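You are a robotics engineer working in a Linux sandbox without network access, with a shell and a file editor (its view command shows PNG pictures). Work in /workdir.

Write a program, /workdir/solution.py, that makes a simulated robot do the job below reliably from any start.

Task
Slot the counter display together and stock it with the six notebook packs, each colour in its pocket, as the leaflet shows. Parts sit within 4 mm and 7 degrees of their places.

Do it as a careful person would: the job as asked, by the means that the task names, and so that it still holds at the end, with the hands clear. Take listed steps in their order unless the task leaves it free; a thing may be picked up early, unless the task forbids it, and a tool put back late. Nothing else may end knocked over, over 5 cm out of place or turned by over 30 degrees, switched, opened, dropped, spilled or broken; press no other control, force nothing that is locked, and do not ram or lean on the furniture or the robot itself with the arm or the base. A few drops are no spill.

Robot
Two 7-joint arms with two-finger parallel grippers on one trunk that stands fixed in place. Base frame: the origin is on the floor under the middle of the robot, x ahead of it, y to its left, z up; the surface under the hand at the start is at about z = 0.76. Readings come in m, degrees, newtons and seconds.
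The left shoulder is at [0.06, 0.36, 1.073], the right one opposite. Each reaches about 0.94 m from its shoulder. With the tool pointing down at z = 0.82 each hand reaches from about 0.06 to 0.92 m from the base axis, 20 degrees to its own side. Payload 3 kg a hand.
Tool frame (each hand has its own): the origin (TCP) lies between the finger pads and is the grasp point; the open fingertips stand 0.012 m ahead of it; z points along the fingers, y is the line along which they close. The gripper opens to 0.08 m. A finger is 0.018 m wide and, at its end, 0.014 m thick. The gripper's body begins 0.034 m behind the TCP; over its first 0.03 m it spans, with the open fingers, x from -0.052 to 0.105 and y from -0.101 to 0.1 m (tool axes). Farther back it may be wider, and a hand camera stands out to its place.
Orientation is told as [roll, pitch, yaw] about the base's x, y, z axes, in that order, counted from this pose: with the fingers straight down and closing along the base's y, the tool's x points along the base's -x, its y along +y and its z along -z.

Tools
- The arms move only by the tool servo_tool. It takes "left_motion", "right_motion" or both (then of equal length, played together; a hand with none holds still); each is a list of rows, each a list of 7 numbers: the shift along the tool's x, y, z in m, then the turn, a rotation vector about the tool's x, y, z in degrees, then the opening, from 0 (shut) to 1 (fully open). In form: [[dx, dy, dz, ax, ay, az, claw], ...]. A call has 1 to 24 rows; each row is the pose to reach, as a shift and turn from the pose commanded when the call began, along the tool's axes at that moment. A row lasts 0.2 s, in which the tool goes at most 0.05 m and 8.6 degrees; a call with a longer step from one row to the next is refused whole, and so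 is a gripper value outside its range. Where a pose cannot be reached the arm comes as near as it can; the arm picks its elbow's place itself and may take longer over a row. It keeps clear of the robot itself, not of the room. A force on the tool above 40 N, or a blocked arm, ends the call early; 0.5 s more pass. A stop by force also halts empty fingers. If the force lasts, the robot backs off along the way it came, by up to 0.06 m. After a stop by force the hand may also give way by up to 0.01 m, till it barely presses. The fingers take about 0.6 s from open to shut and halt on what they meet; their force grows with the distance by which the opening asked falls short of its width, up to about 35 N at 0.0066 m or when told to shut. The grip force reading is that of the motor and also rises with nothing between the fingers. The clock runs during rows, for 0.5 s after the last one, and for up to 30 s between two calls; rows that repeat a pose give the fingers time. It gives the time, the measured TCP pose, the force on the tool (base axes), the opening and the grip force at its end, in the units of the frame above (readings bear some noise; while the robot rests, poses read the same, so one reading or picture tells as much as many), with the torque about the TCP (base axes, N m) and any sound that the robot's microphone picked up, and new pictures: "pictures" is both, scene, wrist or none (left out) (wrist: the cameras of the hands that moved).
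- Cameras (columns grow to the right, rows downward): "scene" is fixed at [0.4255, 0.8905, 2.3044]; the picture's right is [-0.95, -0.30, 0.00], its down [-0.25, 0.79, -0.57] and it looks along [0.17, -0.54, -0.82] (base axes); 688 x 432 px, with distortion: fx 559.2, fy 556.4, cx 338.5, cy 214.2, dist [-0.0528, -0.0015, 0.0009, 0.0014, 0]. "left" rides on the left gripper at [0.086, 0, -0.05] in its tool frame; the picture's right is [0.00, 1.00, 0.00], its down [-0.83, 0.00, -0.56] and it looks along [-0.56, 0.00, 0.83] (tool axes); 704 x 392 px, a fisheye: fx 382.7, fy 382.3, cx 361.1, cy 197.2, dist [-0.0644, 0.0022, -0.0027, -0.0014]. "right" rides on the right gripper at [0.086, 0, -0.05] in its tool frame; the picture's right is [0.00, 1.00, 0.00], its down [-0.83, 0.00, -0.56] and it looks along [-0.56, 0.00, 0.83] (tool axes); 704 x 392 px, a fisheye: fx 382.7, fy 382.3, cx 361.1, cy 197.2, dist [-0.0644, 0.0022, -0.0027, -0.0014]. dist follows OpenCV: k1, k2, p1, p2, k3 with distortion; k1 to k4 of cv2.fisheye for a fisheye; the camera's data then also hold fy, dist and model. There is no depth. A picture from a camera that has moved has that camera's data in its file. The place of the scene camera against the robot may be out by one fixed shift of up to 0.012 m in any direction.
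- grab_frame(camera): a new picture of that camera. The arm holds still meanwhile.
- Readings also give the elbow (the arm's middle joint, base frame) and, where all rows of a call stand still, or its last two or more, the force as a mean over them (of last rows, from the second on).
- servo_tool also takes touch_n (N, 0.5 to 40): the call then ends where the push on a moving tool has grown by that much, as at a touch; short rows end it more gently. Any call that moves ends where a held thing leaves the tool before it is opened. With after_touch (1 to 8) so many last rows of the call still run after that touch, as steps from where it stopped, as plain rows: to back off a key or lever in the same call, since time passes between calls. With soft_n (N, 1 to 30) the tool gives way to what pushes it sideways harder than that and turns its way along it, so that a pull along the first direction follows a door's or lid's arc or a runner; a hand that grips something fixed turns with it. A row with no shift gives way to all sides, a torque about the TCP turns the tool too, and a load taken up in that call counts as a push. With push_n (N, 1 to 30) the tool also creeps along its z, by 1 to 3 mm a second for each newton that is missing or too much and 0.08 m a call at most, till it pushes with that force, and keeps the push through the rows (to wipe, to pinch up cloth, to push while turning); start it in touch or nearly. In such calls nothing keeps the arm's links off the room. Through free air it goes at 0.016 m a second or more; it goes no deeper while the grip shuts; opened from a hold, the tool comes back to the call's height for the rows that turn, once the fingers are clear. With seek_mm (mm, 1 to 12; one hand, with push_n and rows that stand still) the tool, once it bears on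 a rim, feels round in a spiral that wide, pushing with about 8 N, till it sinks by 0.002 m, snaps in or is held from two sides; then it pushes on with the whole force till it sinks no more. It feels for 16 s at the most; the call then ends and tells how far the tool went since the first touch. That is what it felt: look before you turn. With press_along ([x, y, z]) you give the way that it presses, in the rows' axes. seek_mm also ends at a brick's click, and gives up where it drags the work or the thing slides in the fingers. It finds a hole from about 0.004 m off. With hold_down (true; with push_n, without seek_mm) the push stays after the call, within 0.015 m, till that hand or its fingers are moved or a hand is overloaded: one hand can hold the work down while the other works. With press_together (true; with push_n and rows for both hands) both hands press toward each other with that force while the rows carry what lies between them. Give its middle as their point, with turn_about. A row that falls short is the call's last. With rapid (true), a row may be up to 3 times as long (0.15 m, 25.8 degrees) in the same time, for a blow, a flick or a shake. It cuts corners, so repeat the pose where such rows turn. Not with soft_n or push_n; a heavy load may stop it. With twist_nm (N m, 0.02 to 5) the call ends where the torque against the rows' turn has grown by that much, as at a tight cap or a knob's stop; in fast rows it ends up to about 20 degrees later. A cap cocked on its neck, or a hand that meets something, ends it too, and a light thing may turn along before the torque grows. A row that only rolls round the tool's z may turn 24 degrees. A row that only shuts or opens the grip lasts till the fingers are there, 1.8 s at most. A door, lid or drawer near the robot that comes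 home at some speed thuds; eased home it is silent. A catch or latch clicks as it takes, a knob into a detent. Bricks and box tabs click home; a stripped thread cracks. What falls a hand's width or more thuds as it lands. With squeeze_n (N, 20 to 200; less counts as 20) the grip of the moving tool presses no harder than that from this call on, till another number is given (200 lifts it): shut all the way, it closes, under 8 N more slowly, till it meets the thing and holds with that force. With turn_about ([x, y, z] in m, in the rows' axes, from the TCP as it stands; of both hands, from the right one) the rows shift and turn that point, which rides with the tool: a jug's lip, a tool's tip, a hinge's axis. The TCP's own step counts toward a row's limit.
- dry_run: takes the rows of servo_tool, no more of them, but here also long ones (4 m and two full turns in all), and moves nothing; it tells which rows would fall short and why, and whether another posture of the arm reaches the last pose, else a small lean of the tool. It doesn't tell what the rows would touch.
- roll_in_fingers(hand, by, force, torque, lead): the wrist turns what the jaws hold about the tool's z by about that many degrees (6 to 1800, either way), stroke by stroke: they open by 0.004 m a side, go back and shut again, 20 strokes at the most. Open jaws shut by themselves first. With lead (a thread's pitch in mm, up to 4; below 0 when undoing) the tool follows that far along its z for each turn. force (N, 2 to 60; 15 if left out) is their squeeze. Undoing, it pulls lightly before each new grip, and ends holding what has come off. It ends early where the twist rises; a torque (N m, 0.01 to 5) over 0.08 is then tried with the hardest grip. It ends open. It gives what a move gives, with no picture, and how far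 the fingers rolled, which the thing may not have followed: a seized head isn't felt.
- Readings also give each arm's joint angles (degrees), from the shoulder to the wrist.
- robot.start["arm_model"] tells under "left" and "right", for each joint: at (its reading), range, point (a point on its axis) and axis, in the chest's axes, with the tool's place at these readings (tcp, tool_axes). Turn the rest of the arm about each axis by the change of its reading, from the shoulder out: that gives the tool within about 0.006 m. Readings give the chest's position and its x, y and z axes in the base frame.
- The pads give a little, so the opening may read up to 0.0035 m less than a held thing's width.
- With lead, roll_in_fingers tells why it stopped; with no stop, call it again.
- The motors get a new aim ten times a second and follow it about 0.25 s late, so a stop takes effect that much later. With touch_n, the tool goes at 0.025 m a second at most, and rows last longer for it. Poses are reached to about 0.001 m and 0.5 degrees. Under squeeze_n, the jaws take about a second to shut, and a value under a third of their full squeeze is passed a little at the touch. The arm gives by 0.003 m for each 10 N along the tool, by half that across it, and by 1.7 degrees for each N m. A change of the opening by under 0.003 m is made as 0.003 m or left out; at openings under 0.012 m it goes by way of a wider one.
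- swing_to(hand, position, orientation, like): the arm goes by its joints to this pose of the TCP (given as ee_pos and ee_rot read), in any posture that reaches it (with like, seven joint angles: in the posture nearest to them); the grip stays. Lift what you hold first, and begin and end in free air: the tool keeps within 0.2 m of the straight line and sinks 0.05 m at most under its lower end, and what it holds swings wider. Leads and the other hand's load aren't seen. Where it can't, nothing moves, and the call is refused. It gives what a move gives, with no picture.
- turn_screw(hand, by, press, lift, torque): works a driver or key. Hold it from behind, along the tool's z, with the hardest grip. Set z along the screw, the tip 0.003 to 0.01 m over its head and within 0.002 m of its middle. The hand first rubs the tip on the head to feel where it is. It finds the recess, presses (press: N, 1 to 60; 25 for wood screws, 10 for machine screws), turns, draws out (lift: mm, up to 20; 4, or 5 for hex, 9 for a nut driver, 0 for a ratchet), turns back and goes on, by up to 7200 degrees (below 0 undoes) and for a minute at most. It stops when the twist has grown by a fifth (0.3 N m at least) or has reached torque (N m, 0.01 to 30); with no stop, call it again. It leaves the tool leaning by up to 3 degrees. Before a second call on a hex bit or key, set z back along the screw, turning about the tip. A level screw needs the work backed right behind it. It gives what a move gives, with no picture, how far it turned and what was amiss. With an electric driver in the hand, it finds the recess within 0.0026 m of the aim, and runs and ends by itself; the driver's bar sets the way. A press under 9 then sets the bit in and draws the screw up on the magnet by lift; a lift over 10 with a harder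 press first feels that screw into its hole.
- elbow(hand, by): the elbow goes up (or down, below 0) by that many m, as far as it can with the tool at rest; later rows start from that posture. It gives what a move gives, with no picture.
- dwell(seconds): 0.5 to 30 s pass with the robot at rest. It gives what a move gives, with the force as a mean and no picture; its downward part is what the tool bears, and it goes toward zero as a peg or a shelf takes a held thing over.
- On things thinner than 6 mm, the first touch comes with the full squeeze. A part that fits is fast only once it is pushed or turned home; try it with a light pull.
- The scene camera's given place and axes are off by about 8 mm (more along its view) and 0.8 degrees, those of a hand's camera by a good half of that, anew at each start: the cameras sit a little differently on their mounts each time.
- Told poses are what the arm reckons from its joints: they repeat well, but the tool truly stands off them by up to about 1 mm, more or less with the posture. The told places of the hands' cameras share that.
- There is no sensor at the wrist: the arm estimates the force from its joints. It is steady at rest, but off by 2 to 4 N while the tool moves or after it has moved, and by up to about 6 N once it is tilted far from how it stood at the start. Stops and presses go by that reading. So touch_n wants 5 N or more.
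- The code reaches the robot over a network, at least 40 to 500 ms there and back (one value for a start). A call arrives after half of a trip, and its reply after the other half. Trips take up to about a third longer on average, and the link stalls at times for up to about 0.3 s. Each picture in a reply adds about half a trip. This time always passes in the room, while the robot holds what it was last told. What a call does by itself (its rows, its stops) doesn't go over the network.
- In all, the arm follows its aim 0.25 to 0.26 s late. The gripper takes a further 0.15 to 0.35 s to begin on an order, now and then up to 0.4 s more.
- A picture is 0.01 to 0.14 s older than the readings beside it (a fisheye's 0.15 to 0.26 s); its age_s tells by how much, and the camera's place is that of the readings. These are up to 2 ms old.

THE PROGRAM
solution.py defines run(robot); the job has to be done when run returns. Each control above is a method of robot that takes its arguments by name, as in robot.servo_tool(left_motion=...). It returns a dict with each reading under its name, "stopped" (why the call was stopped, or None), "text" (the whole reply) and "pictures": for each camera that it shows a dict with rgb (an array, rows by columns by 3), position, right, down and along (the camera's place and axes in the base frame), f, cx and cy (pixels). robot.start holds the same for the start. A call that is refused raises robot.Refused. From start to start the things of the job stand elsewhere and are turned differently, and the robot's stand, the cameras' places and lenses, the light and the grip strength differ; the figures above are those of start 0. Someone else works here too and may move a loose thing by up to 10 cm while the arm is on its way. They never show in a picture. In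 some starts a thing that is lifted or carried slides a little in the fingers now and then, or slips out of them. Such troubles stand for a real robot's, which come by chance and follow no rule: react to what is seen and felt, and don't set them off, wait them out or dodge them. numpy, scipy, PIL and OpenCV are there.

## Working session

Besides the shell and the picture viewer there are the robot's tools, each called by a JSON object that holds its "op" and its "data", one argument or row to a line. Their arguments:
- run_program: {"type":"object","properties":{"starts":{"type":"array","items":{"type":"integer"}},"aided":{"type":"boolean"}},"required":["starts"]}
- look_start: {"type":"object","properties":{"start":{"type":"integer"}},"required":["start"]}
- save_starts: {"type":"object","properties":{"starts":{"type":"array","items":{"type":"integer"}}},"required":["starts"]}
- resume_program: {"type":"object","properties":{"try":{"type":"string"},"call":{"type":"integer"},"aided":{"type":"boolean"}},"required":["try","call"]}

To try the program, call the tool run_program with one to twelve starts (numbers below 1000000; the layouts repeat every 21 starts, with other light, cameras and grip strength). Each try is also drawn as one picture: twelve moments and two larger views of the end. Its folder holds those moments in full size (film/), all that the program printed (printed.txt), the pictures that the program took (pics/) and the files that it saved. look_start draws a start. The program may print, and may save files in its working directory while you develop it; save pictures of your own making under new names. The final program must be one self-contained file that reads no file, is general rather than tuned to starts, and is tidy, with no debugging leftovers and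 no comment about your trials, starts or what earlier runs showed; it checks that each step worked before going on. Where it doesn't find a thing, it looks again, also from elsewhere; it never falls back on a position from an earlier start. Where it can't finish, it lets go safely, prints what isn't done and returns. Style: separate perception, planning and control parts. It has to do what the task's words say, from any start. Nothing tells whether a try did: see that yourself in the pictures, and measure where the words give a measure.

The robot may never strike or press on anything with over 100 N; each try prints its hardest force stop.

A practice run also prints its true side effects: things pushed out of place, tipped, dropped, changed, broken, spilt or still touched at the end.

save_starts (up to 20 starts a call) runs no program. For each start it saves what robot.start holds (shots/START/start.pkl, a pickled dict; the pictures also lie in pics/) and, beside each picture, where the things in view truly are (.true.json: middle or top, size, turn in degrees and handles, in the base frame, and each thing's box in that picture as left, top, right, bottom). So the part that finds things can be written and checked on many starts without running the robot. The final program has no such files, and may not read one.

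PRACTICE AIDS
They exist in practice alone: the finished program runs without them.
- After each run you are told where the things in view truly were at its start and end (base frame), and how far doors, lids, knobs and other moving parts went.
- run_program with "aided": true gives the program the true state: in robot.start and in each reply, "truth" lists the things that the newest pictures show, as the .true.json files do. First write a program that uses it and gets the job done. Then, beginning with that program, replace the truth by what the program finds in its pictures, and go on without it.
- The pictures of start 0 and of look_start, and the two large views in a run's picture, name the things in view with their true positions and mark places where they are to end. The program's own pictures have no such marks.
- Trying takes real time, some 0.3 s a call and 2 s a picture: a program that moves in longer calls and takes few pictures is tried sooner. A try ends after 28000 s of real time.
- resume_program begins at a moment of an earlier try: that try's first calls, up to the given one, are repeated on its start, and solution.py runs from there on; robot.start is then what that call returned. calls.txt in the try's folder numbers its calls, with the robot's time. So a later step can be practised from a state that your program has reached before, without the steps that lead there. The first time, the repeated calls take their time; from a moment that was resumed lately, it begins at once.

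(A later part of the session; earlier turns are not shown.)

```bash
cd /workdir && cat src/bb_search.py src/bc_table.py
```

```text
# ---- A part that has fallen may lie in any pose. Straight edges that the known things do not
# explain are matched between views, and the part's own edges are laid along them.

FALLEN_FIT = 0.62


class Sketch:
    """The unexplained straight edges of a view, as a pinhole camera in its place would draw them."""

    FOCUS, SIZE, COARSE = 380.0, np.array([920, 480]), 4

    def __init__(self, view, scene, colours):
        self.pose, self.eye = view.pose, view.pose[:3, 3]
        rays = self.rays(np.moveaxis(np.mgrid[:self.SIZE[0], :self.SIZE[1]], 0, -1).swapaxes(0, 1))
        pixels = view.project_local(rays).astype(np.float32)
        image, colour = (cv2.remap(source, pixels[..., 0], pixels[..., 1], cv2.INTER_LINEAR, borderMode=cv2.BORDER_REPLICATE)
                         for source in (view.image, np.max([view.colour_map(name) for name in colours], axis=0)))
        self.colour = cv2.dilate(colour, np.ones((7, 7)))
        coarse = np.s_[self.COARSE // 2::self.COARSE, self.COARSE // 2::self.COARSE]
        self.depth = self.depth_of(rays[coarse], [*scene, TABLE], 0.0)
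        self.depth[~view.shows(pixels[coarse]) | (self.depth_of(rays[coarse], view.hands, 0.003) < 1)] = 0
        self.depth = np.where(self.depth > 0, cv2.dilate(self.depth, np.ones((3, 3))), 0)
        self.depth[[0, -1]], self.depth[:, [0, -1]] = 0, 0
        known = self.draw(np.concatenate([np.zeros((0, 2, 2)), *(
            self.strokes(outline) for outline in outlines([view], scene, scene, 2000))]), 0.9)
        known = np.array([cv2.dilate(layer, np.ones((5, 5))) for layer in known])
        segments = self.detect(image)
        points = segments[:, :1] + np.linspace(0.05, 0.95, 10)[:, None] * np.diff(segments, axis=1)
        fresh = ~self.look_up(known, points, self.bins_of(segments)[:, None]).astype(bool) & (self.depth_at(points) > 0)
        self.segments = segments[fresh.mean(1) > 0.35]
        edges = np.array([spread_out(layer, 2.5) for layer in self.draw(self.segments, 0.75)])
        self.edges = np.array([cv2.subtract(layer, cv2.subtract(cv2.blur(layer, (41, 41)), 45)) for layer in edges])

    def rays(self, pixels):
        flat = (pixels - self.SIZE / 2) / self.FOCUS
        return np.concatenate([flat, np.ones_like(flat[..., :1])], -1).astype(np.float32)

    def pixels(self, local):
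        return local[..., :2] * (np.float32(self.FOCUS) / np.maximum(local[..., 2:], 0.01)) + np.float32(self.SIZE / 2)

    def depth_of(self, rays, bodies, margin):
        ends = apply(self.pose, rays.reshape(-1, 3))
        shares = np.min([free_share(self.eye, ends, body, margin) for body in bodies], axis=0)
        return shares.reshape(rays.shape[:2]).astype(np.float32)

    def look_up(self, image, pixels, *layer):
        at = np.clip(pixels + 0.5, 0, np.array(image.shape[:-3:-1], np.float32) - 1).astype(np.int32)
        return image[(*layer, at[..., 1], at[..., 0])]

    def depth_at(self, pixels):
        return self.look_up(self.depth, pixels / self.COARSE - 0.5)

    def strokes(self, outline):
        """An outline's points as short segments."""
        half = outline.directions @ outline.body.pose[:3, :3].T * Shape.SPACING / 2
        return self.pixels(apply(inverse(self.pose), np.stack([outline.points - half, outline.points + half], 1)))

    @staticmethod
    def bins_of(segments):
        return direction_bins((segments[:, 1] - segments[:, 0])[:, ::-1] * (1, -1))

    def draw(self, segments, spread):
        """Edge maps that show the segments, each in the layers near to its direction."""
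        along = segments[:, 1] - segments[:, 0]
        turns = np.arctan2(-along[:, 0], along[:, 1]) * View.BINS / np.pi
        layers = np.zeros((View.BINS, *self.SIZE[::-1]), np.uint8)
        for index, layer in enumerate(layers):
            chosen = segments[np.abs(wrap(turns - index, View.BINS)) < spread]
            cv2.polylines(layer, list(np.rint(chosen).astype(np.int32)), False, 255)
        return layers

    @staticmethod
    def detect(image):
        """The straight edges of brightness and of colour, the longest first."""
        red, green, blue = cv2.split(image)
        detector = cv2.createLineSegmentDetector(cv2.LSD_REFINE_STD, 0.8, 0.6, 0.8)
        found = [detector.detect(np.clip(channel, 0, 255).astype(np.uint8))[0]
                 for channel in ((red + green + blue) / 3 - 70, 128 + (red - blue) / 2, 128 + (red - green) / 2)]
        segments = np.concatenate([np.zeros((0, 1, 4)), *(part for part in found if part is not None)]).reshape(-1, 2, 2)
        lengths = np.linalg.norm(segments[:, 1] - segments[:, 0], axis=1)
        return segments[np.argsort(-lengths)[:np.sum(lengths > 11)]]

    def evidence(self, local, directions):
        """For points on edges, in the camera's frame: how well each is drawn, and whether it is in sight."""
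        pixels = self.pixels(local)
        normals = local[..., (1, 2)] * directions[..., (2, 0)] - local[..., (2, 0)] * directions[..., (1, 2)]
        drawn = self.look_up(self.edges, pixels, direction_bins(normals)) * np.float32(1 / 255)
        return drawn, (local[..., 2] > 0.05) & (local[..., 2] < self.depth_at(pixels) + 0.006)

    def score(self, edges, poses):
        """For each pose of a shape, how well its edge points are drawn, less the wrong colour beside them."""
        to_camera = (inverse(self.pose) @ poses).astype(np.float32)
        turns, shifts, edges = to_camera[:, :3, :3], to_camera[:, None, :3, 3], edges.astype(np.float32)
        eyes = -(shifts @ turns)[:, 0]
        first, second = (eyes @ edges[:, k].T > (edges[:, k] * edges[:, 0]).sum(1) for k in (2, 4))
        turns = turns.transpose(0, 2, 1)
        drawn, seen = self.evidence(edges[:, 0] @ turns + shifts, edges[:, 1] @ turns)
        inside = edges[:, 0] + edges[:, 3] * np.minimum(0.5, 0.01 / np.linalg.norm(edges[:, 3], axis=1))[:, None]
        wrong = 1 - self.look_up(self.colour, self.pixels(inside @ turns + shifts)) * np.float32(1 / 255)
        return (seen * ((first | second) * (drawn - 0.25) - 0.6 * first * wrong)).mean(1)


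def edges_in_space(sketches, near, most):
    """The straight edges that several sketches agree on, each as its two ends, the clearest first."""
    planes = []
    for sketch in sketches:
        rays = sketch.rays(sketch.segments[:250]) @ sketch.pose[:3, :3].T
        planes.append((sketch.eye, rays, unit(np.cross(rays[:, 0], rays[:, 1]))))
    lines = []
    for (eye_a, rays_a, normals_a), (eye_b, rays_b, normals_b) in itertools.combinations(planes, 2):
        a, b = np.nonzero(np.abs(normals_a @ normals_b.T) < np.cos(np.radians(8)))
        ends = [eye + rays * ((normals @ (other - eye))[:, None, None] / (rays @ normals[..., None] + 1e-12))
                for eye, other, rays, normals in ((eye_a, eye_b, rays_a[a], normals_b[b]),
                                                  (eye_b, eye_a, rays_b[b], normals_a[a]))]
        along = unit(np.cross(normals_a[a], normals_b[b]))
        spans = np.sort([(end @ along[..., None])[..., 0] for end in ends], axis=2)
        shared = np.stack([spans[..., 0].max(0), spans[..., 1].min(0)], 1)
        ends = ends[0][:, :1] + (shared - (ends[0][:, 0] * along).sum(1, keepdims=True))[..., None] * along[:, None]
        length = shared[:, 1] - shared[:, 0]
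        inside = (np.linalg.norm((ends - near)[..., :2], axis=2) < 0.4) & (np.abs(ends[..., 2] - TABLE_Z - 0.165) < 0.17)
        lines.append(ends[inside.all(1) & (length > 0.015) & (length > 0.25 * np.ptp(spans, axis=(0, 2)))])
    lines = np.concatenate(lines)
    points = lines[:, :1] + np.linspace(0.05, 0.95, 8)[:, None] * np.diff(lines, axis=1)
    votes = 0
    for sketch in sketches:
        drawn, seen = sketch.evidence(apply(inverse(sketch.pose), points), np.diff(lines, axis=1) @ sketch.pose[:3, :3])
        votes = votes + ((drawn - 0.25) * seen).mean(1)
    lines = lines[np.argsort(-np.maximum(votes - 0.8, 0) * np.sqrt(np.linalg.norm(lines[:, 1] - lines[:, 0], axis=1)))]
    return distinct_lines(lines, most)


def distinct_lines(lines, most):
    """The first of the lines, leaving out those that run along an earlier one."""
    chosen = []
    while len(lines) and len(chosen) < most:
        chosen.append(lines[0])
        off = np.linalg.norm(np.cross(lines - lines[0, 0], unit(lines[0, 1] - lines[0, 0])), axis=2)
        lines = lines[off.max(1) > 0.0045]
    return chosen


def line_frame(line):
    """A frame in the middle of a line, with its x along it; and the line's length."""
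    start, end = line
    frame = pose((start + end) / 2)
    frame[:3, :3] = Rotation.align_vectors([unit(end - start)], [EX])[0].as_matrix()
    return frame, np.linalg.norm(end - start)


def poses_along(shape, line):
    """The poses in which one of the shape's long edges runs along the line, clear of the table."""
    frame, length = line_frame(line)
    own = np.array(sorted(shape.lines, key=lambda ends: -np.linalg.norm(ends[1] - ends[0])))
    corners, poses = np.c_[shape.corners, np.ones(len(shape.corners))], [np.zeros((0, 4, 4))]
    for edge, own_length in map(line_frame, distinct_lines(own, 8)):
        if own_length > max(length - 0.03, 0.04):
            radius = np.linalg.norm(apply(inverse(edge), shape.corners)[:, 1:], axis=1).max()
            slack = abs(own_length - length) / 2 + 0.004
            slides, rolls = np.meshgrid(np.linspace(-slack, slack, int(slack / 0.004) + 2),
                                        np.linspace(0, 360, int(radius / 0.0013) + 4, endpoint=False))
            steps = step_pose(np.c_[slides.ravel(), np.zeros((slides.size, 2)), rolls.ravel(), np.zeros((slides.size, 2))])
            poses += [frame @ steps @ pose(yaw=yaw) @ inverse(edge) for yaw in (0, 180)]
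    poses = np.concatenate(poses)
    return poses[(poses[:, 2] @ corners.T).min(1) > TABLE_Z - 0.006]


def distinct_poses(shape, poses, scores, most):
    """The best poses, leaving out those that are close to a better one."""
    poses, chosen = poses[np.argsort(-scores)], []
    corners = np.c_[shape.corners, np.ones(len(shape.corners))].T
    while len(poses) and len(chosen) < most:
        chosen.append(poses[0])
        poses = poses[np.abs((poses - poses[0]) @ corners).max((1, 2)) > 0.008]
    return chosen


def likely_poses(sketches, shape, near, most):
    """The poses of the shape that the sketches bear out best."""
    def scores(poses, points):
        edges = shape.edges[np.linspace(0, len(shape.edges) - 1, points).astype(int)]
        return np.concatenate([sum(sketch.score(edges, poses[i:i + 2000]) for sketch in sketches)
                               for i in range(0, len(poses), 2000)])

    def polish(place):
        middle, sway = pose(shape.middle), np.r_[[0.003] * 3, np.degrees(0.006 / np.hypot(*shape.size[[[1, 2, 0], [2, 0, 1]]]))]
        for scale in (1.5, 1, 0.7, 0.4):
            steps = np.vstack([np.zeros(6), scale * sway * random.normal(size=(100, 6)) * (random.random((100, 6)) < 0.5)])
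            poses = place @ middle @ step_pose(steps) @ inverse(middle)
            place = poses[scores(poses, 90).argmax()]
        return place

    random, found = np.random.default_rng(0), []
    for line in edges_in_space(sketches, near, 16):
        poses = poses_along(shape, line)
        if len(poses):
            best = poses[np.argsort(-scores(poses, 28))[:150]]
            found += distinct_poses(shape, best, scores(best, 120), 2)
    for count in (12, most):
        if found:
            poses = np.array([place @ turn for place in found for turn in half_turns(shape)])
            found = [polish(place) for place in distinct_poses(shape, poses, scores(poses, 150), 2 * count)]
            found = distinct_poses(shape, np.array(found), scores(np.array(found), 200), count)
    return found


def colours_of(part):
    if part.kind == "pack":
        return "white", part.name.split()[0]
    return (part.colour, "red") if part.kind in PRINTED else (part.colour,)


def print_shown(views, part, scene):
    """How much redder the part is where its front bears red words than on the rest of its faces."""
    levels = []
    for view in views:
        front = apply(inverse(part.pose), view.pose[:3, 3])[1] < 0
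        face = [[x, (-1 if front else 1) * 0.0021, z * part.shape.size[2]]
                for x in np.linspace(-0.1, 0.1, 40) for z in np.linspace(0.4, 0.65, 6)]
        points = apply(part.pose, face)
        seen = in_sight(view, points, scene, part)
        words = front & (np.array(face)[seen, 0] > PRINTED[part.kind])
        levels.extend(np.where(words, 1, -1) * view.read(view.colour_map("red"), view.project(points[seen])))
    return np.sum(levels) / (len(levels) + 20)


def right_way_round(views, part, scene, last):
    """Of the poses in which the part has the same outline, the one that its print and its last
    pose speak for. A riser has no top or front of its own."""
    place, merits = part.pose, []
    options = [place @ turn for turn in same_outline(part.shape)]
    for part.pose in options:
        along = 2 if part.kind == "post" else 0
        merit = part.pose[:3, along] @ last[:3, along] + (4 if "riser" in part.kind else 0.1) * part.pose[2, 2]
        merits.append(merit + (30 * print_shown(views, part, scene) if part.kind in PRINTED else 0))
    return options[int(np.argmax(merits))]


def find_fallen(views, part, scene, near):
    """Looks for a part in any pose, near that point or in one of its homes. Tells whether it was found."""
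    sketches, fits, last = [Sketch(view, scene, colours_of(part)) for view in views], [], part.pose
    middle, body = pose(part.shape.middle), [Body(part.kind, np.eye(4))]
    for part.pose in [*part.homes, *likely_poses(sketches, part.shape, near, 8)]:
        refine(views, [part], scene, [Freedom([part], [0.004] * 3 + [4] * 3, part.pose @ middle)], (5, 3, 2))
        drawn = sum(sketch.score(part.shape.edges, part.pose[None])[0] for sketch in sketches) / len(views)
        room, fit = clearance(body, part.pose, [*scene, TABLE])[0], support(views, [part], scene)
        fits.append((fit + drawn - 50 * max(0, abs(room) - 0.0025), part.pose))
    merit, part.pose = max(fits, key=lambda result: result[0], default=(0, last))
    part.pose = right_way_round(views, part, scene, last) if merit >= FALLEN_FIT else last
    return merit >= FALLEN_FIT


# ---- What the pictures have shown so far

GOOD_FIT = 0.5


def fit_leaning(views, rack, scene):
    """Fits a rack by its own edges, and then how each of its parts leans in it."""
    base, found = rack[0], rack[0].pose
    search(views, [base], scene, pose(base.middle), [0.006, 0.006, 0, 0, 0, 1], budget=1000)
    refine(views, [base], scene, [on_table([base])], (2.5, 2))
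    move_bodies(rack[1:], base.pose @ inverse(found))
    for part in rack[1:]:
        fits = []
        leaning = [stood_up(part.pose) @ pose(roll=share * MOST_LEAN[base.kind]) for share in (0, -0.5, 0.5, -1, 1)]
        for part.pose in (part.pose, *leaning):
            refine(views, [part], scene, [Freedom([part], [0.0005, 0.0002, 0, 0.5, 0, 0.2], part.pose)], (4, 2))
            fits.append((support(views, [part], scene) + 0.04 * (not fits), part.pose))
        part.pose = max(fits, key=lambda fit: fit[0])[1]


class Table:
    """What stands where. A group is a thing on the table, followed by the parts that it holds."""

    def __init__(self):
        self.mounts = {hand: np.eye(4) for hand in HANDS}
        self.slack = 0.002              # how far off the cameras' places may be, even with the mounts
        self.display = loaded("plinth")
        self.racks = [loaded("board rack", BOARD_RACK), loaded("pack rack", PACK_RACK),
                      loaded("post stand", POST_STAND)]
        self.loose, self.lost = [], []

    @property
    def groups(self):
        return [self.display, *self.racks, *self.loose]

    @property
    def racked(self):
        return [body for rack in self.racks for body in rack]

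    def scene(self, without=()):
        return [body for group in self.groups for body in group if body not in without]

    def group_of(self, body):
        return next(group for group in self.groups if body in group)

    def remove(self, body):
        self.group_of(body).remove(body)
        self.loose = [group for group in self.loose if group]

    def lose(self, part):
        if part in self.scene():
            self.remove(part)
        if part not in self.lost:
            self.lost.append(part)

    def read(self, views):
        """Finds the whole kit. Returns the name of something that it could not find, if any."""
        scene = []
        for group in [self.display, *self.racks]:
            find(views, group, scene)
            scene += group
            if support(views, group, scene) < 0.7 * GOOD_FIT:
                return group[0].kind
        self.loose = []
        self.calibrate(views, self.groups)
        wanted = ["low riser", "tall riser"] * 2
        while wanted:
            riser = find_loose(views, set(wanted), self.scene())
            if riser is None:
                return wanted[0]
            wanted.remove(riser.kind)
            self.loose.append([riser])
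        self.calibrate(views, self.groups)
        packs = self.racks[1][1:]
        for pack, colour in zip(packs, pack_colours(views, packs, self.scene())):
            pack.name = f"{colour} pack"
        return None

    def calibrate(self, views, groups):
        """Finds how each camera truly sits on its hand, from its views of things of known shape.
        Tells how well they fit."""
        bodies, mounts = [body for group in groups for body in group], {}
        for hand in HANDS:
            mounts[hand] = Freedom([view for view in views if view.hand == hand], [0.003, 0.003, 0.008] + [0.4] * 3)
            mounts[hand].moved = pose_step(self.mounts[hand])
        for view in views:
            view.pose = view.told @ self.mounts[view.hand]
        refine(views, bodies, self.scene(), [*mounts.values(), *map(on_table, groups), *unsteady(views)],
               (18, 13, 9, 6, 4, 2.5, 2))
        self.mounts = {hand: step_pose(freedom.moved) for hand, freedom in mounts.items()}
        return support(views, bodies, self.scene())

    def confirm(self, views, group, span=0.012, held=()):
        """Looks for a group near where it was. Tells whether it is there."""
        flat, scene, before = laid_flat(group[0]), [*self.scene(), *held], [body.pose for body in group]
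        if flat is not None:
            place_bodies(group, flat)
        search(views, group, scene, pose(group[0].middle), [span, span, 0, 0, 0, 300 * span], budget=1500)
        freedom = on_table(group) if flat is not None else Freedom(group, [0.003, 0.003, 0.001, 1, 1, 3], pose(group[0].middle))
        refine(views, group, scene, [freedom, *unsteady(views, self.slack, 200 * self.slack)])
        if group[0].kind in MOST_LEAN:
            fit_leaning(views, group, scene)
        if support(views, group, scene) >= GOOD_FIT:
            return True
        for body, place in zip(group, before):
            body.pose = place
        return False

    def track(self, views, group, start):
        """Looks for a group that was slid, all along its way from the start to where it should be."""
        end = group[0].pose
        distance, angle = gap_between(start, end)
        shares = np.linspace(0, 1, 2 + int(max(distance / 0.035, angle / 14)))
        hunt(views, group, self.scene(without=group), [blend(start, end, share) for share in shares], 0.025, 8)

    def find_again(self, views, group):
        """Looks far and wide for a rack or the display, when it is no longer where it was."""
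        before, others = group[0].pose, self.scene(without=group)
        starts = [before @ pose((x, y, 0), yaw) for x, y, yaw in
                  itertools.product((-0.08, 0, 0.08), (-0.08, 0, 0.08), (-30, 0, 30))]
        for look in (lambda: hunt(views, group, others, starts, 0.04, 15), lambda: find(views, group, others)):
            look()
            if support(views, group, self.scene()) >= GOOD_FIT:
                return True
            place_bodies(group, before)
        return False

    def find_lost(self, views, part, near):
        """Looks for a lost part in any pose, once the things round it are made sure of."""
        for group in self.groups:
            if np.linalg.norm((group[0].middle - near)[:2]) < 0.3:
                self.confirm(views, group, 0.006)
        if not find_fallen(views, part, self.scene(), near):
            return False
        part.snags = []
        self.lost.remove(part)
        self.loose.append([part])
        return True

    def measure_part(self, views, part, spread, spans):
        """Fits one part on its own, beside the group that it stands in."""
        fit = fit_near(views, part, [], self.scene(), part.pose, spans, lambda: [Freedom([part], spread, part.pose)])
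        return fit >= 0.8 * GOOD_FIT

    def measure_racked(self, views, part):
        return self.measure_part(views, part, [0.001, 0.0007, 0, 0.5, 0, 0.5], (0.004, 0, 0, 0, 0, 0))

    def measure_fitted(self, views, part):
        """A post has hardly any play in its hole, but enough to lean."""
        if part.kind == "post":
            return self.measure_part(views, part, [0.0003, 0.0003, 0.0003, 1, 1, 0.5], (0, 0, 0, 3, 3, 0))
        return self.measure_part(views, part, [0.002, 0.001, 0.0005, 1, 0.5, 0.5], (0.003, 0.002, 0, 0, 0, 0))

    def measure_held(self, views, part, tool):
        """Fits a held part and the display at once; the first view is that of the holding hand.
        A post shows too little of its ends to tell how high it is held."""
        frame, ends = pose(tool[:3, 3]), part.kind != "post"
        frame[:3, :3] = Rotation.align_vectors([tool[:3, 1], EZ], [EY, EZ], [100, 1])[0].as_matrix()
        fit = fit_near(views, part, self.display, [*self.scene(), part], frame,
                       [0.02 * ends, 0, 0.028 * ends, 0, 12, 0],
                       lambda: [Freedom([part], [0.001 + 0.002 * ends, 0.0004, 0.003 * ends, 0.1, 3, 0.1], frame),
                                Freedom(self.display, [0.002, 0.002, 0.001, 0.15, 0.15, 0.5], self.display[0].pose),
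                                *unsteady(views[1:], 0.001, 0.3)])
        return fit >= 0.8 * GOOD_FIT

    def measure_offered(self, views, part, tool):
        """Fits a part that one hand offers to the other; it may have slid between the pads."""
        fit = fit_near(views, part, [], [*self.scene(), part], tool, [0.015, 0, 0.02, 0, 12, 0],
                       lambda: [Freedom([part], [0.003, 0.001, 0.003, 1, 3, 1], tool), *unsteady(views[1:], 0.001, 0.3)])
        return fit >= 0.8 * GOOD_FIT

    def sits(self, part, place):
        """Whether the part is in that place on the plinth."""
        middle = pose(part.shape.middle)
        gaps = (gap_between(self.display[0].pose @ place @ turn @ middle, part.pose @ middle) for turn in turns_of(part))
        return any(distance < (0.008 if part.kind == "post" else 0.0045) and angle < 6 for distance, angle in gaps)
```

```bash
cd /workdir && sed -n 1,330p src/c_planning.py
```

```text
# ======================================================================================
# PLANNING
# ======================================================================================

DOWN = np.diag([-1.0, 1.0, -1.0, 1.0])          # the tool with its fingers straight down
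SIDE = {"left": 1, "right": -1}
OTHER = {"left": "right", "right": "left"}
SHOULDER = {hand: np.array([0.06, 0.36 * SIDE[hand], 1.073]) for hand in HANDS}
UPPER_ARM, FOREARM, FOREARM_KINK, WRIST_OFFSET, WRIST_TO_TCP = 0.3266, 0.3928, 12.0, 0.088, 0.207
LONGEST_STRETCH, SHORTEST_STRETCH, FARTHEST_ACROSS = 0.711, 0.24, 0.28
TWIST_MIDDLE, TWIST_SPAN = -45.0, 157.0         # of the last joint
MOST_BEND, MOST_ROLL = 135.0, 115.0             # between forearm and tool, and about the forearm
STEEPEST = 67.0                                 # the tool's tilt near to things
STAND_OFF = 0.065                               # of a hand that looks at what it is about to grip
WAY_IN = 0.008                                  # from fingertips to a part, when they begin to feel their way
HANDS_APART, WRISTS_APART = 0.025, 0.2
CAMERA_IN_TOOL, CAMERA_DIP = np.array([0.086, 0, -0.05]), 56.0


def tool_pose(position, yaw=0.0, pitch=0.0):
    return pose(position, yaw, pitch) @ DOWN


def backed_off(tool, distance):
    return tool @ pose((0, 0, -distance))


def dot(first, second):
    return (first * second).sum(-1, keepdims=True)


def tilt_of(tools):
    """How far the fingers point away from straight down."""
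    return np.degrees(np.arccos(np.clip(-tools[..., 2, 2], -1, 1)))


class Wrist:
    """How an arm with its elbow up holds the tool, or each of several tools."""

    def __init__(self, hand, tools):
        axis = tools[..., :3, 2]
        forearm = flange = tools[..., :3, 3] - WRIST_TO_TCP * axis - SHOULDER[hand]
        for _ in range(2):
            out = unit(forearm - dot(forearm, axis) * axis)
            centre = flange - WRIST_OFFSET * out
            length = np.sqrt(dot(centre, centre))
            cosine = (length ** 2 + FOREARM ** 2 - UPPER_ARM ** 2) / (2 * length * FOREARM)
            droop = np.arccos(np.clip(cosine, -1, 1)) + np.radians(FOREARM_KINK)
            under = unit(centre * centre[..., 2:] / length ** 2 - EZ)
            forearm = centre / length * np.cos(droop) + under * np.sin(droop)
        twist = np.degrees(np.arctan2(-dot(out, tools[..., :3, 1]), -dot(out, tools[..., :3, 0])))[..., 0]
        self.stretch, self.twist = length[..., 0], wrap(SIDE[hand] * twist - TWIST_MIDDLE)
        self.bend = np.degrees(np.arccos(np.clip(dot(forearm, axis)[..., 0], -1, 1)))
        self.roll = np.degrees(np.arccos(np.clip(dot(unit(np.cross(forearm, axis)), unit(np.cross(EZ, centre)))[..., 0], -1, 1)))
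        self.forearm = np.zeros(tools.shape)
        self.forearm[..., :3, :] = np.stack([np.cross(np.cross(axis, out), forearm), np.cross(axis, out), forearm,
                                             centre + SHOULDER[hand]], -1)
        self.forearm[..., 3, 3] = 1


def reaches(hand, tools):
    wrist = Wrist(hand, tools)
    easy = (tilt_of(tools) < 25) | (wrist.roll <= np.minimum(4 * wrist.bend - 20, MOST_ROLL)) & (wrist.bend <= MOST_BEND)
    return (easy & (SHORTEST_STRETCH <= wrist.stretch) & (wrist.stretch <= LONGEST_STRETCH)
            & (np.abs(wrist.twist) <= TWIST_SPAN) & (-SIDE[hand] * tools[..., 1, 3] <= FARTHEST_ACROSS))


def within_reach(hand, tool):
    """The pose, drawn toward the shoulder as far as the arm's length demands."""
    for _ in range(6):
        excess = Wrist(hand, tool).stretch - LONGEST_STRETCH
        if excess <= 0:
            break
        tool = pose(unit((SHOULDER[hand] - tool[:3, 3]) * (1, 1, 0)) * (excess + 0.0003)) @ tool
    return tool


def leg(hand, start, end, step=0.04, turn=7.5):
    """Poses along a straight line, with the tool turning the way round that the wrist can go."""
    def coordinates(tool):
        tilt = unit(np.cross(-EZ, tool[:3, 2])) * tilt_of(tool)
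        out = tool[:3, 3] - SHOULDER[hand]
        middle = np.degrees(np.arctan2(out[1], out[0])) + TWIST_MIDDLE * SIDE[hand]
        yaw = yaw_of(step_pose([0, 0, 0, *-tilt]) @ tool @ DOWN)
        return np.r_[tool[:3, 3], tilt[:2], middle + wrap(yaw - middle)]

    first, change = coordinates(start), coordinates(end) - coordinates(start)
    if gap_between(start, end)[1] < 10:
        change[5] = wrap(change[5])
    count = int(max(np.linalg.norm(change[:3]) / step, np.linalg.norm(change[3:]) / turn)) + 1
    return [step_pose([*values[:5], 0]) @ pose(yaw=values[5]) @ DOWN
            for values in (first + change * (i + 1) / count for i in range(count))]


def box_gaps(first, second, poses):
    """For each pose of the first boxes in the frame of the second, a lower bound of their
    distance, from the axes that may separate them. Boxes come as (lows, highs)."""
    turns = poses[:, :3, :3]
    own, eye = turns.transpose(0, 2, 1), np.broadcast_to(np.eye(3), turns.shape)
    mixed = np.cross(eye[:, :, None], own[:, None] + (1e-7, 2e-7, 3e-7)).reshape(-1, 9, 3)
    axes = np.concatenate([eye, own, unit(mixed)], axis=1)
    middles = (first[0] + first[1]) / 2 @ own + poses[:, None, :3, 3]
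    at_first = axes @ middles.transpose(0, 2, 1)
    half_first = np.abs(axes @ turns) @ (first[1] - first[0]).T / 2
    at_second, half_second = axes @ (second[0] + second[1]).T / 2, np.abs(axes) @ (second[1] - second[0]).T / 2
    gaps = np.abs(at_first[..., None] - at_second[:, :, None]) - half_first[..., None] - half_second[:, :, None]
    return gaps.max(1).min((1, 2))


def clearance(movers, poses, scene, most=0.06):
    """For each pose, the room between the scene and the bodies that ride in that pose's frame."""
    poses = np.reshape(poses, (-1, 4, 4))
    room = np.full(len(poses), most)
    for mover, body in itertools.product(movers, scene):
        relative = inverse(body.pose) @ poses @ mover.pose
        middles = relative[:, :3, :3] @ mover.shape.middle + relative[:, :3, 3]
        outside = np.maximum(np.abs(middles - body.shape.middle) - body.shape.size / 2, 0)
        near = np.linalg.norm(outside, axis=1) - np.linalg.norm(mover.shape.size) / 2 < room
        if near.any():
            gaps = box_gaps((mover.shape.lows, mover.shape.highs), (body.shape.lows, body.shape.highs),
                            relative[near])
            room[near] = np.minimum(room[near], gaps)
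    return room


def hand_movers(opening, hold=None):
    """The bodies that ride with a tool: the hand, and what it holds."""
    movers = hand_bodies(np.eye(4), opening)
    return movers + [Body(hold.part.kind, inverse(hold.grip))] if hold else movers


def route(hand, start, goal, movers, scene):
    """Up, across and down, at the lowest height that leaves enough room. Returns the poses and that room."""
    floor, scene = max(start[2, 3], goal[2, 3]), [*scene, TABLE]
    at_start, at_goal = clearance(movers, [start, goal], scene)
    wanted, best = min(0.04, 0.9 * at_goal), None
    for height in np.arange(floor, max(1.33, floor + 0.01), 0.02):
        corners = [start, *(within_reach(hand, raised(end, height - end[2, 3])) for end in (start, goal)), goal]
        pairs = list(zip(corners, corners[1:]))
        up, across, down = (clearance(movers, leg(hand, *pair, 0.012, 4), scene).min() for pair in pairs)
        up -= min(at_start, 0)
        room = min(across, wanted) + 3 * min(up, down, 0)
        if best is None or room > best[0] + 0.002:
            best = room, min(across, up, down), pairs
        if room >= wanted or across >= wanted and up < 0:
            break
    _, room, pairs = best
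    path = [tool for pair in pairs if max(gap_between(*pair)) > 1e-4 for tool in leg(hand, *pair)]
    return [within_reach(hand, tool) for tool in path[:-1]] + [goal], room


def way_out(part, tool, movers, scene):
    """The shift that lifts a gripped part from among the things round it."""
    axes = [axis * np.sign(axis[2]) for axis in part.pose[:3, :3].T]
    ways = [way for way in (*axes, EZ, -tool[:3, 2]) if way[2] > 0.5]

    def room_along(start, way):
        path = [pose(way * lift) @ start for lift in np.arange(0.006, 0.12, 0.008)]
        return np.minimum(clearance(movers, path, scene), 0.001).mean()

    way = max(ways, key=lambda way: room_along(tool, way) + 0.0005 * way[2])
    lifts = np.arange(0.035, 0.13, 0.015)
    return way * next((lift for lift in lifts if room_along(pose(way * lift) @ tool, EZ) > 0), lifts[-1])


def lift_for(movers, tool, scene, room):
    """How far the tool has to be raised till its bodies have that much room."""
    lifts = np.arange(0, 0.3, 0.001)
    enough = clearance(movers, [raised(tool, lift) for lift in lifts], scene, room + 0.001) >= room
    return lifts[np.argmax(enough)]


class Grasp:
    """A way to take a part: the hand, the tool's pose in the part's frame, the width between
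    the fingers and how far they reach down the part's sides; once it is chosen, also the part."""

    def __init__(self, hand, grip, width, depth, cost):
        self.hand, self.grip, self.width, self.depth, self.cost = hand, grip, width, depth, cost
        self.part, self.first_grip = None, grip

    @property
    def gape(self):
        """How far the fingers open round the part."""
        return min(FULL_OPENING, self.width + (0.006 if self.width == PACK_THICKNESS else 0.011))

    @property
    def flat_grip(self):
        """The grip as the pads allow it: the part lies flat between them, and can only slide and turn there."""
        return self.first_grip @ step_pose(pose_step(inverse(self.first_grip) @ self.grip) * (1, 0, 1, 0, 1, 0))

    def changed(self, **values):
        grasp = copy.copy(self)
        vars(grasp).update(values)
        return grasp


def both_ways(*values):
    return sorted({sign * value for value in values for sign in (-1, 1)})


# The plain grips on an upright part: places along its top edge, depths of the fingertips under
# that edge, and turns of the tool about its closing line. Deep grips bear a part that slides a little.
PLAIN_GRIPS = {
    "panel": ((NOTCH_AT[-1],), (0.04, 0.032, 0.024), (0,)),
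    **dict.fromkeys([*BOARD_HEIGHT, "header"],
                    (both_ways(0, 0.035, 0.05, 0.058, 0.068), (0.04, 0.032, 0.024, 0.018, 0.013), (0,))),
    "low riser": (both_ways(0, 0.015, 0.03), (0.024, 0.013), both_ways(0, 20)),
    "tall riser": (both_ways(0, 0.015, 0.03), (0.04, 0.026, 0.013), both_ways(0, 20)),
    "pack": (both_ways(0, 0.012, 0.024, 0.034), (0.036, 0.027, 0.0175), both_ways(0, 15, 30)),
    "post": (both_ways(0, 0.007), (0.04, 0.024), both_ways(*range(0, 70, 6))),
}


def grasps_along(shape, frame, width, alongs, depths, pitches):
    """The grasps over one side of a part. The frame's z points out of that side, its y is the closing line."""
    found = []
    for along, depth, pitch, yaw in itertools.product(alongs, depths, pitches, (0, 180)):
        grip = frame @ tool_pose((along, 0, FINGER_TIP - depth)) @ pose(pitch=pitch, yaw=yaw)
        sight = inverse(grip) @ pose(shape.middle)
        poor_view = sight[0, 3] > 0.002
        lever = np.linalg.norm(np.cross(grip[:3, 3] - shape.middle, frame[:3, 2]))
        found.append(Grasp(None, grip, width, depth, 20 * lever - 100 * depth + abs(pitch) / 20 + 2 * poor_view))
    rooms = clearance(hand_movers(found[0].gape), [grasp.grip for grasp in found], [Body("part", np.eye(4), shape)])
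    return [grasp.changed(hand=hand) for grasp, room in zip(found, rooms) if room > 0.0003 for hand in HANDS]


@functools.cache
def plain_grasps(kind):
    shape = SHAPES[kind]
    return grasps_along(shape, pose(shape.size * EZ), PACK_THICKNESS if kind == "pack" else shape.size[1], *PLAIN_GRIPS[kind])


def pinches(kind):
    """The blocks of a part that fit between the fingers, each with the axis along which they close."""
    shape = SHAPES[kind]
    low, high = shape.lows.min(0), shape.highs.max(0)
    if kind == "pack":
        return [(shape.lows[1] * (1, 1, 0), shape.highs[1], 1)]
    found = [(low, high, axis) for axis in range(3) if shape.size[axis] < FULL_OPENING - 0.004]
    return found + [(shape.lows[0], shape.highs[2], 2)] if kind == "panel" else found


def side_frames(low, high, closing):
    """The four sides of a block round its closing line: each one's frame, its length, and the depth under it."""
    size, axes = high - low, np.eye(3)
    for out in (sign * axes[axis] for axis in range(3) if axis != closing for sign in (1, -1)):
        frame = pose((low + high + out * size) / 2)
        frame[:3, :3] = np.transpose([np.cross(axes[closing], out), axes[closing], out])
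        yield frame, np.abs(frame[:3, 0]) @ size, np.abs(out) @ size


@functools.cache
def all_grasps(kind):
    """The grasps for a part that lies in any pose."""
    shape, found = SHAPES[kind], []
    for low, high, closing in pinches(kind):
        for frame, length, room in side_frames(low, high, closing):
            span = max(0.0, length / 2 - 0.012)
            alongs = np.linspace(-span, span, 1 + 2 * round(span / 0.024))
            depths = (0.002, 0.008) if room <= PLATE else [d for d in (0.012, 0.024, 0.038) if d < room + 0.011]
            pitches = both_ways(0, 15, 30) if room <= PLATE else both_ways(0, 20, 40, 60)
            found += grasps_along(shape, frame, round((high - low)[closing], 4), alongs, depths, pitches)
    on_part = [np.any(np.all((shape.lows - 0.003 < point) & (point < shape.highs + 0.003), axis=1))
               for point in (apply(grasp.grip, (0, 0, FINGER_TIP - min(grasp.depth / 2, 0.009))) for grasp in found)]
    found = list(itertools.compress(found, on_part))
    if kind == "pack":
        for frame, _, room in side_frames(shape.lows[0], shape.highs[0], 2):
            if room < 0.05:
                found += grasps_along(shape, frame, shape.highs[0, 2], both_ways(0.055), (0.02, 0.012), (0,))
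    return plain_grasps(kind) + [grasp.changed(cost=grasp.cost + 1.5 + 3 * (abs(grasp.grip[2, 1]) > 0.5)) for grasp in found]


def hold_for(part, grasp):
    """The opening to ask for and the hardest squeeze: the risers are light cartons."""
    if "riser" in part.kind:
        return grasp.width - 0.004, 20
    return 0.0, 24 if grasp.width == PACK_THICKNESS else 200


def turns_of(part):
    """The turns that a part may have in its place."""
    return same_outline(part.shape) if part.kind in ("low riser", "tall riser", "post") else [np.eye(4)]


def in_reach(options, place):
    """The grasps with which their hands can come to the part there, hold it and lift it a little."""
    found = []
    for hand in HANDS:
        own = [grasp for grasp in options if grasp.hand == hand]
        tools = place @ np.reshape([grasp.grip for grasp in own], (-1, 4, 4))
        outside = tools @ step_pose(np.outer([-grasp.depth - WAY_IN for grasp in own], np.eye(6)[2]))
        able = (reaches(hand, tools) & reaches(hand, raised(tools, 0.035)) & reaches(hand, outside)
                & (tilt_of(tools) <= STEEPEST))
        strain = 3 * np.maximum(Wrist(hand, tools).stretch - 0.5, 0) + np.maximum(tilt_of(tools) - 30, 0) / 15
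        found += [own[i].changed(cost=own[i].cost + strain[i]) for i in np.flatnonzero(able)]
    return found


def with_room(options, place, scene, backs=(0,), least=0.0015, ample=0.0075):
    """The grasps whose hands have room there, and on the last stretch of their way in; the best first."""
    for back in backs:
        found = []
        for gape in {grasp.gape for grasp in options}:
            own = [grasp for grasp in options if grasp.gape == gape]
            tools = backed_off(place @ np.array([grasp.grip for grasp in own]), back)
            rooms = clearance(hand_movers(gape if back < STAND_OFF else FULL_OPENING), tools, scene, ample)
            found += [grasp.changed(cost=grasp.cost + (back == 0) * 200 * (ample - room))
                      for grasp, room in zip(own, rooms) if room >= least]
        options = found
    return sorted(options, key=lambda grasp: grasp.cost)


def usable(options, place, scene, backs=(0,), least=0.0015):
    """The grasps for which hand and forearm have reach and room with the part at that place."""
    found, arm = [], [Body("forearm", np.eye(4), FOREARM_END)]
    options = with_room(in_reach(options, place), place, [*scene, TABLE], backs, least, least + 0.006)
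    for hand in HANDS:
        own = [grasp for grasp in options if grasp.hand == hand]
        if own:
            forearms = Wrist(hand, place @ np.array([grasp.grip for grasp in own])).forearm
            found += itertools.compress(own, clearance(arm, forearms, [*scene, TABLE], 0.01) >= 0.005)
    return sorted(found, key=lambda grasp: grasp.cost)


def ways_to_take(part, options, scene, least=0.0015):
    """The grasps with which the part can be taken where it is; those that have snagged come last.
    A board that leans toward the part gives way to the fingers."""
    def snags(grasp):
```

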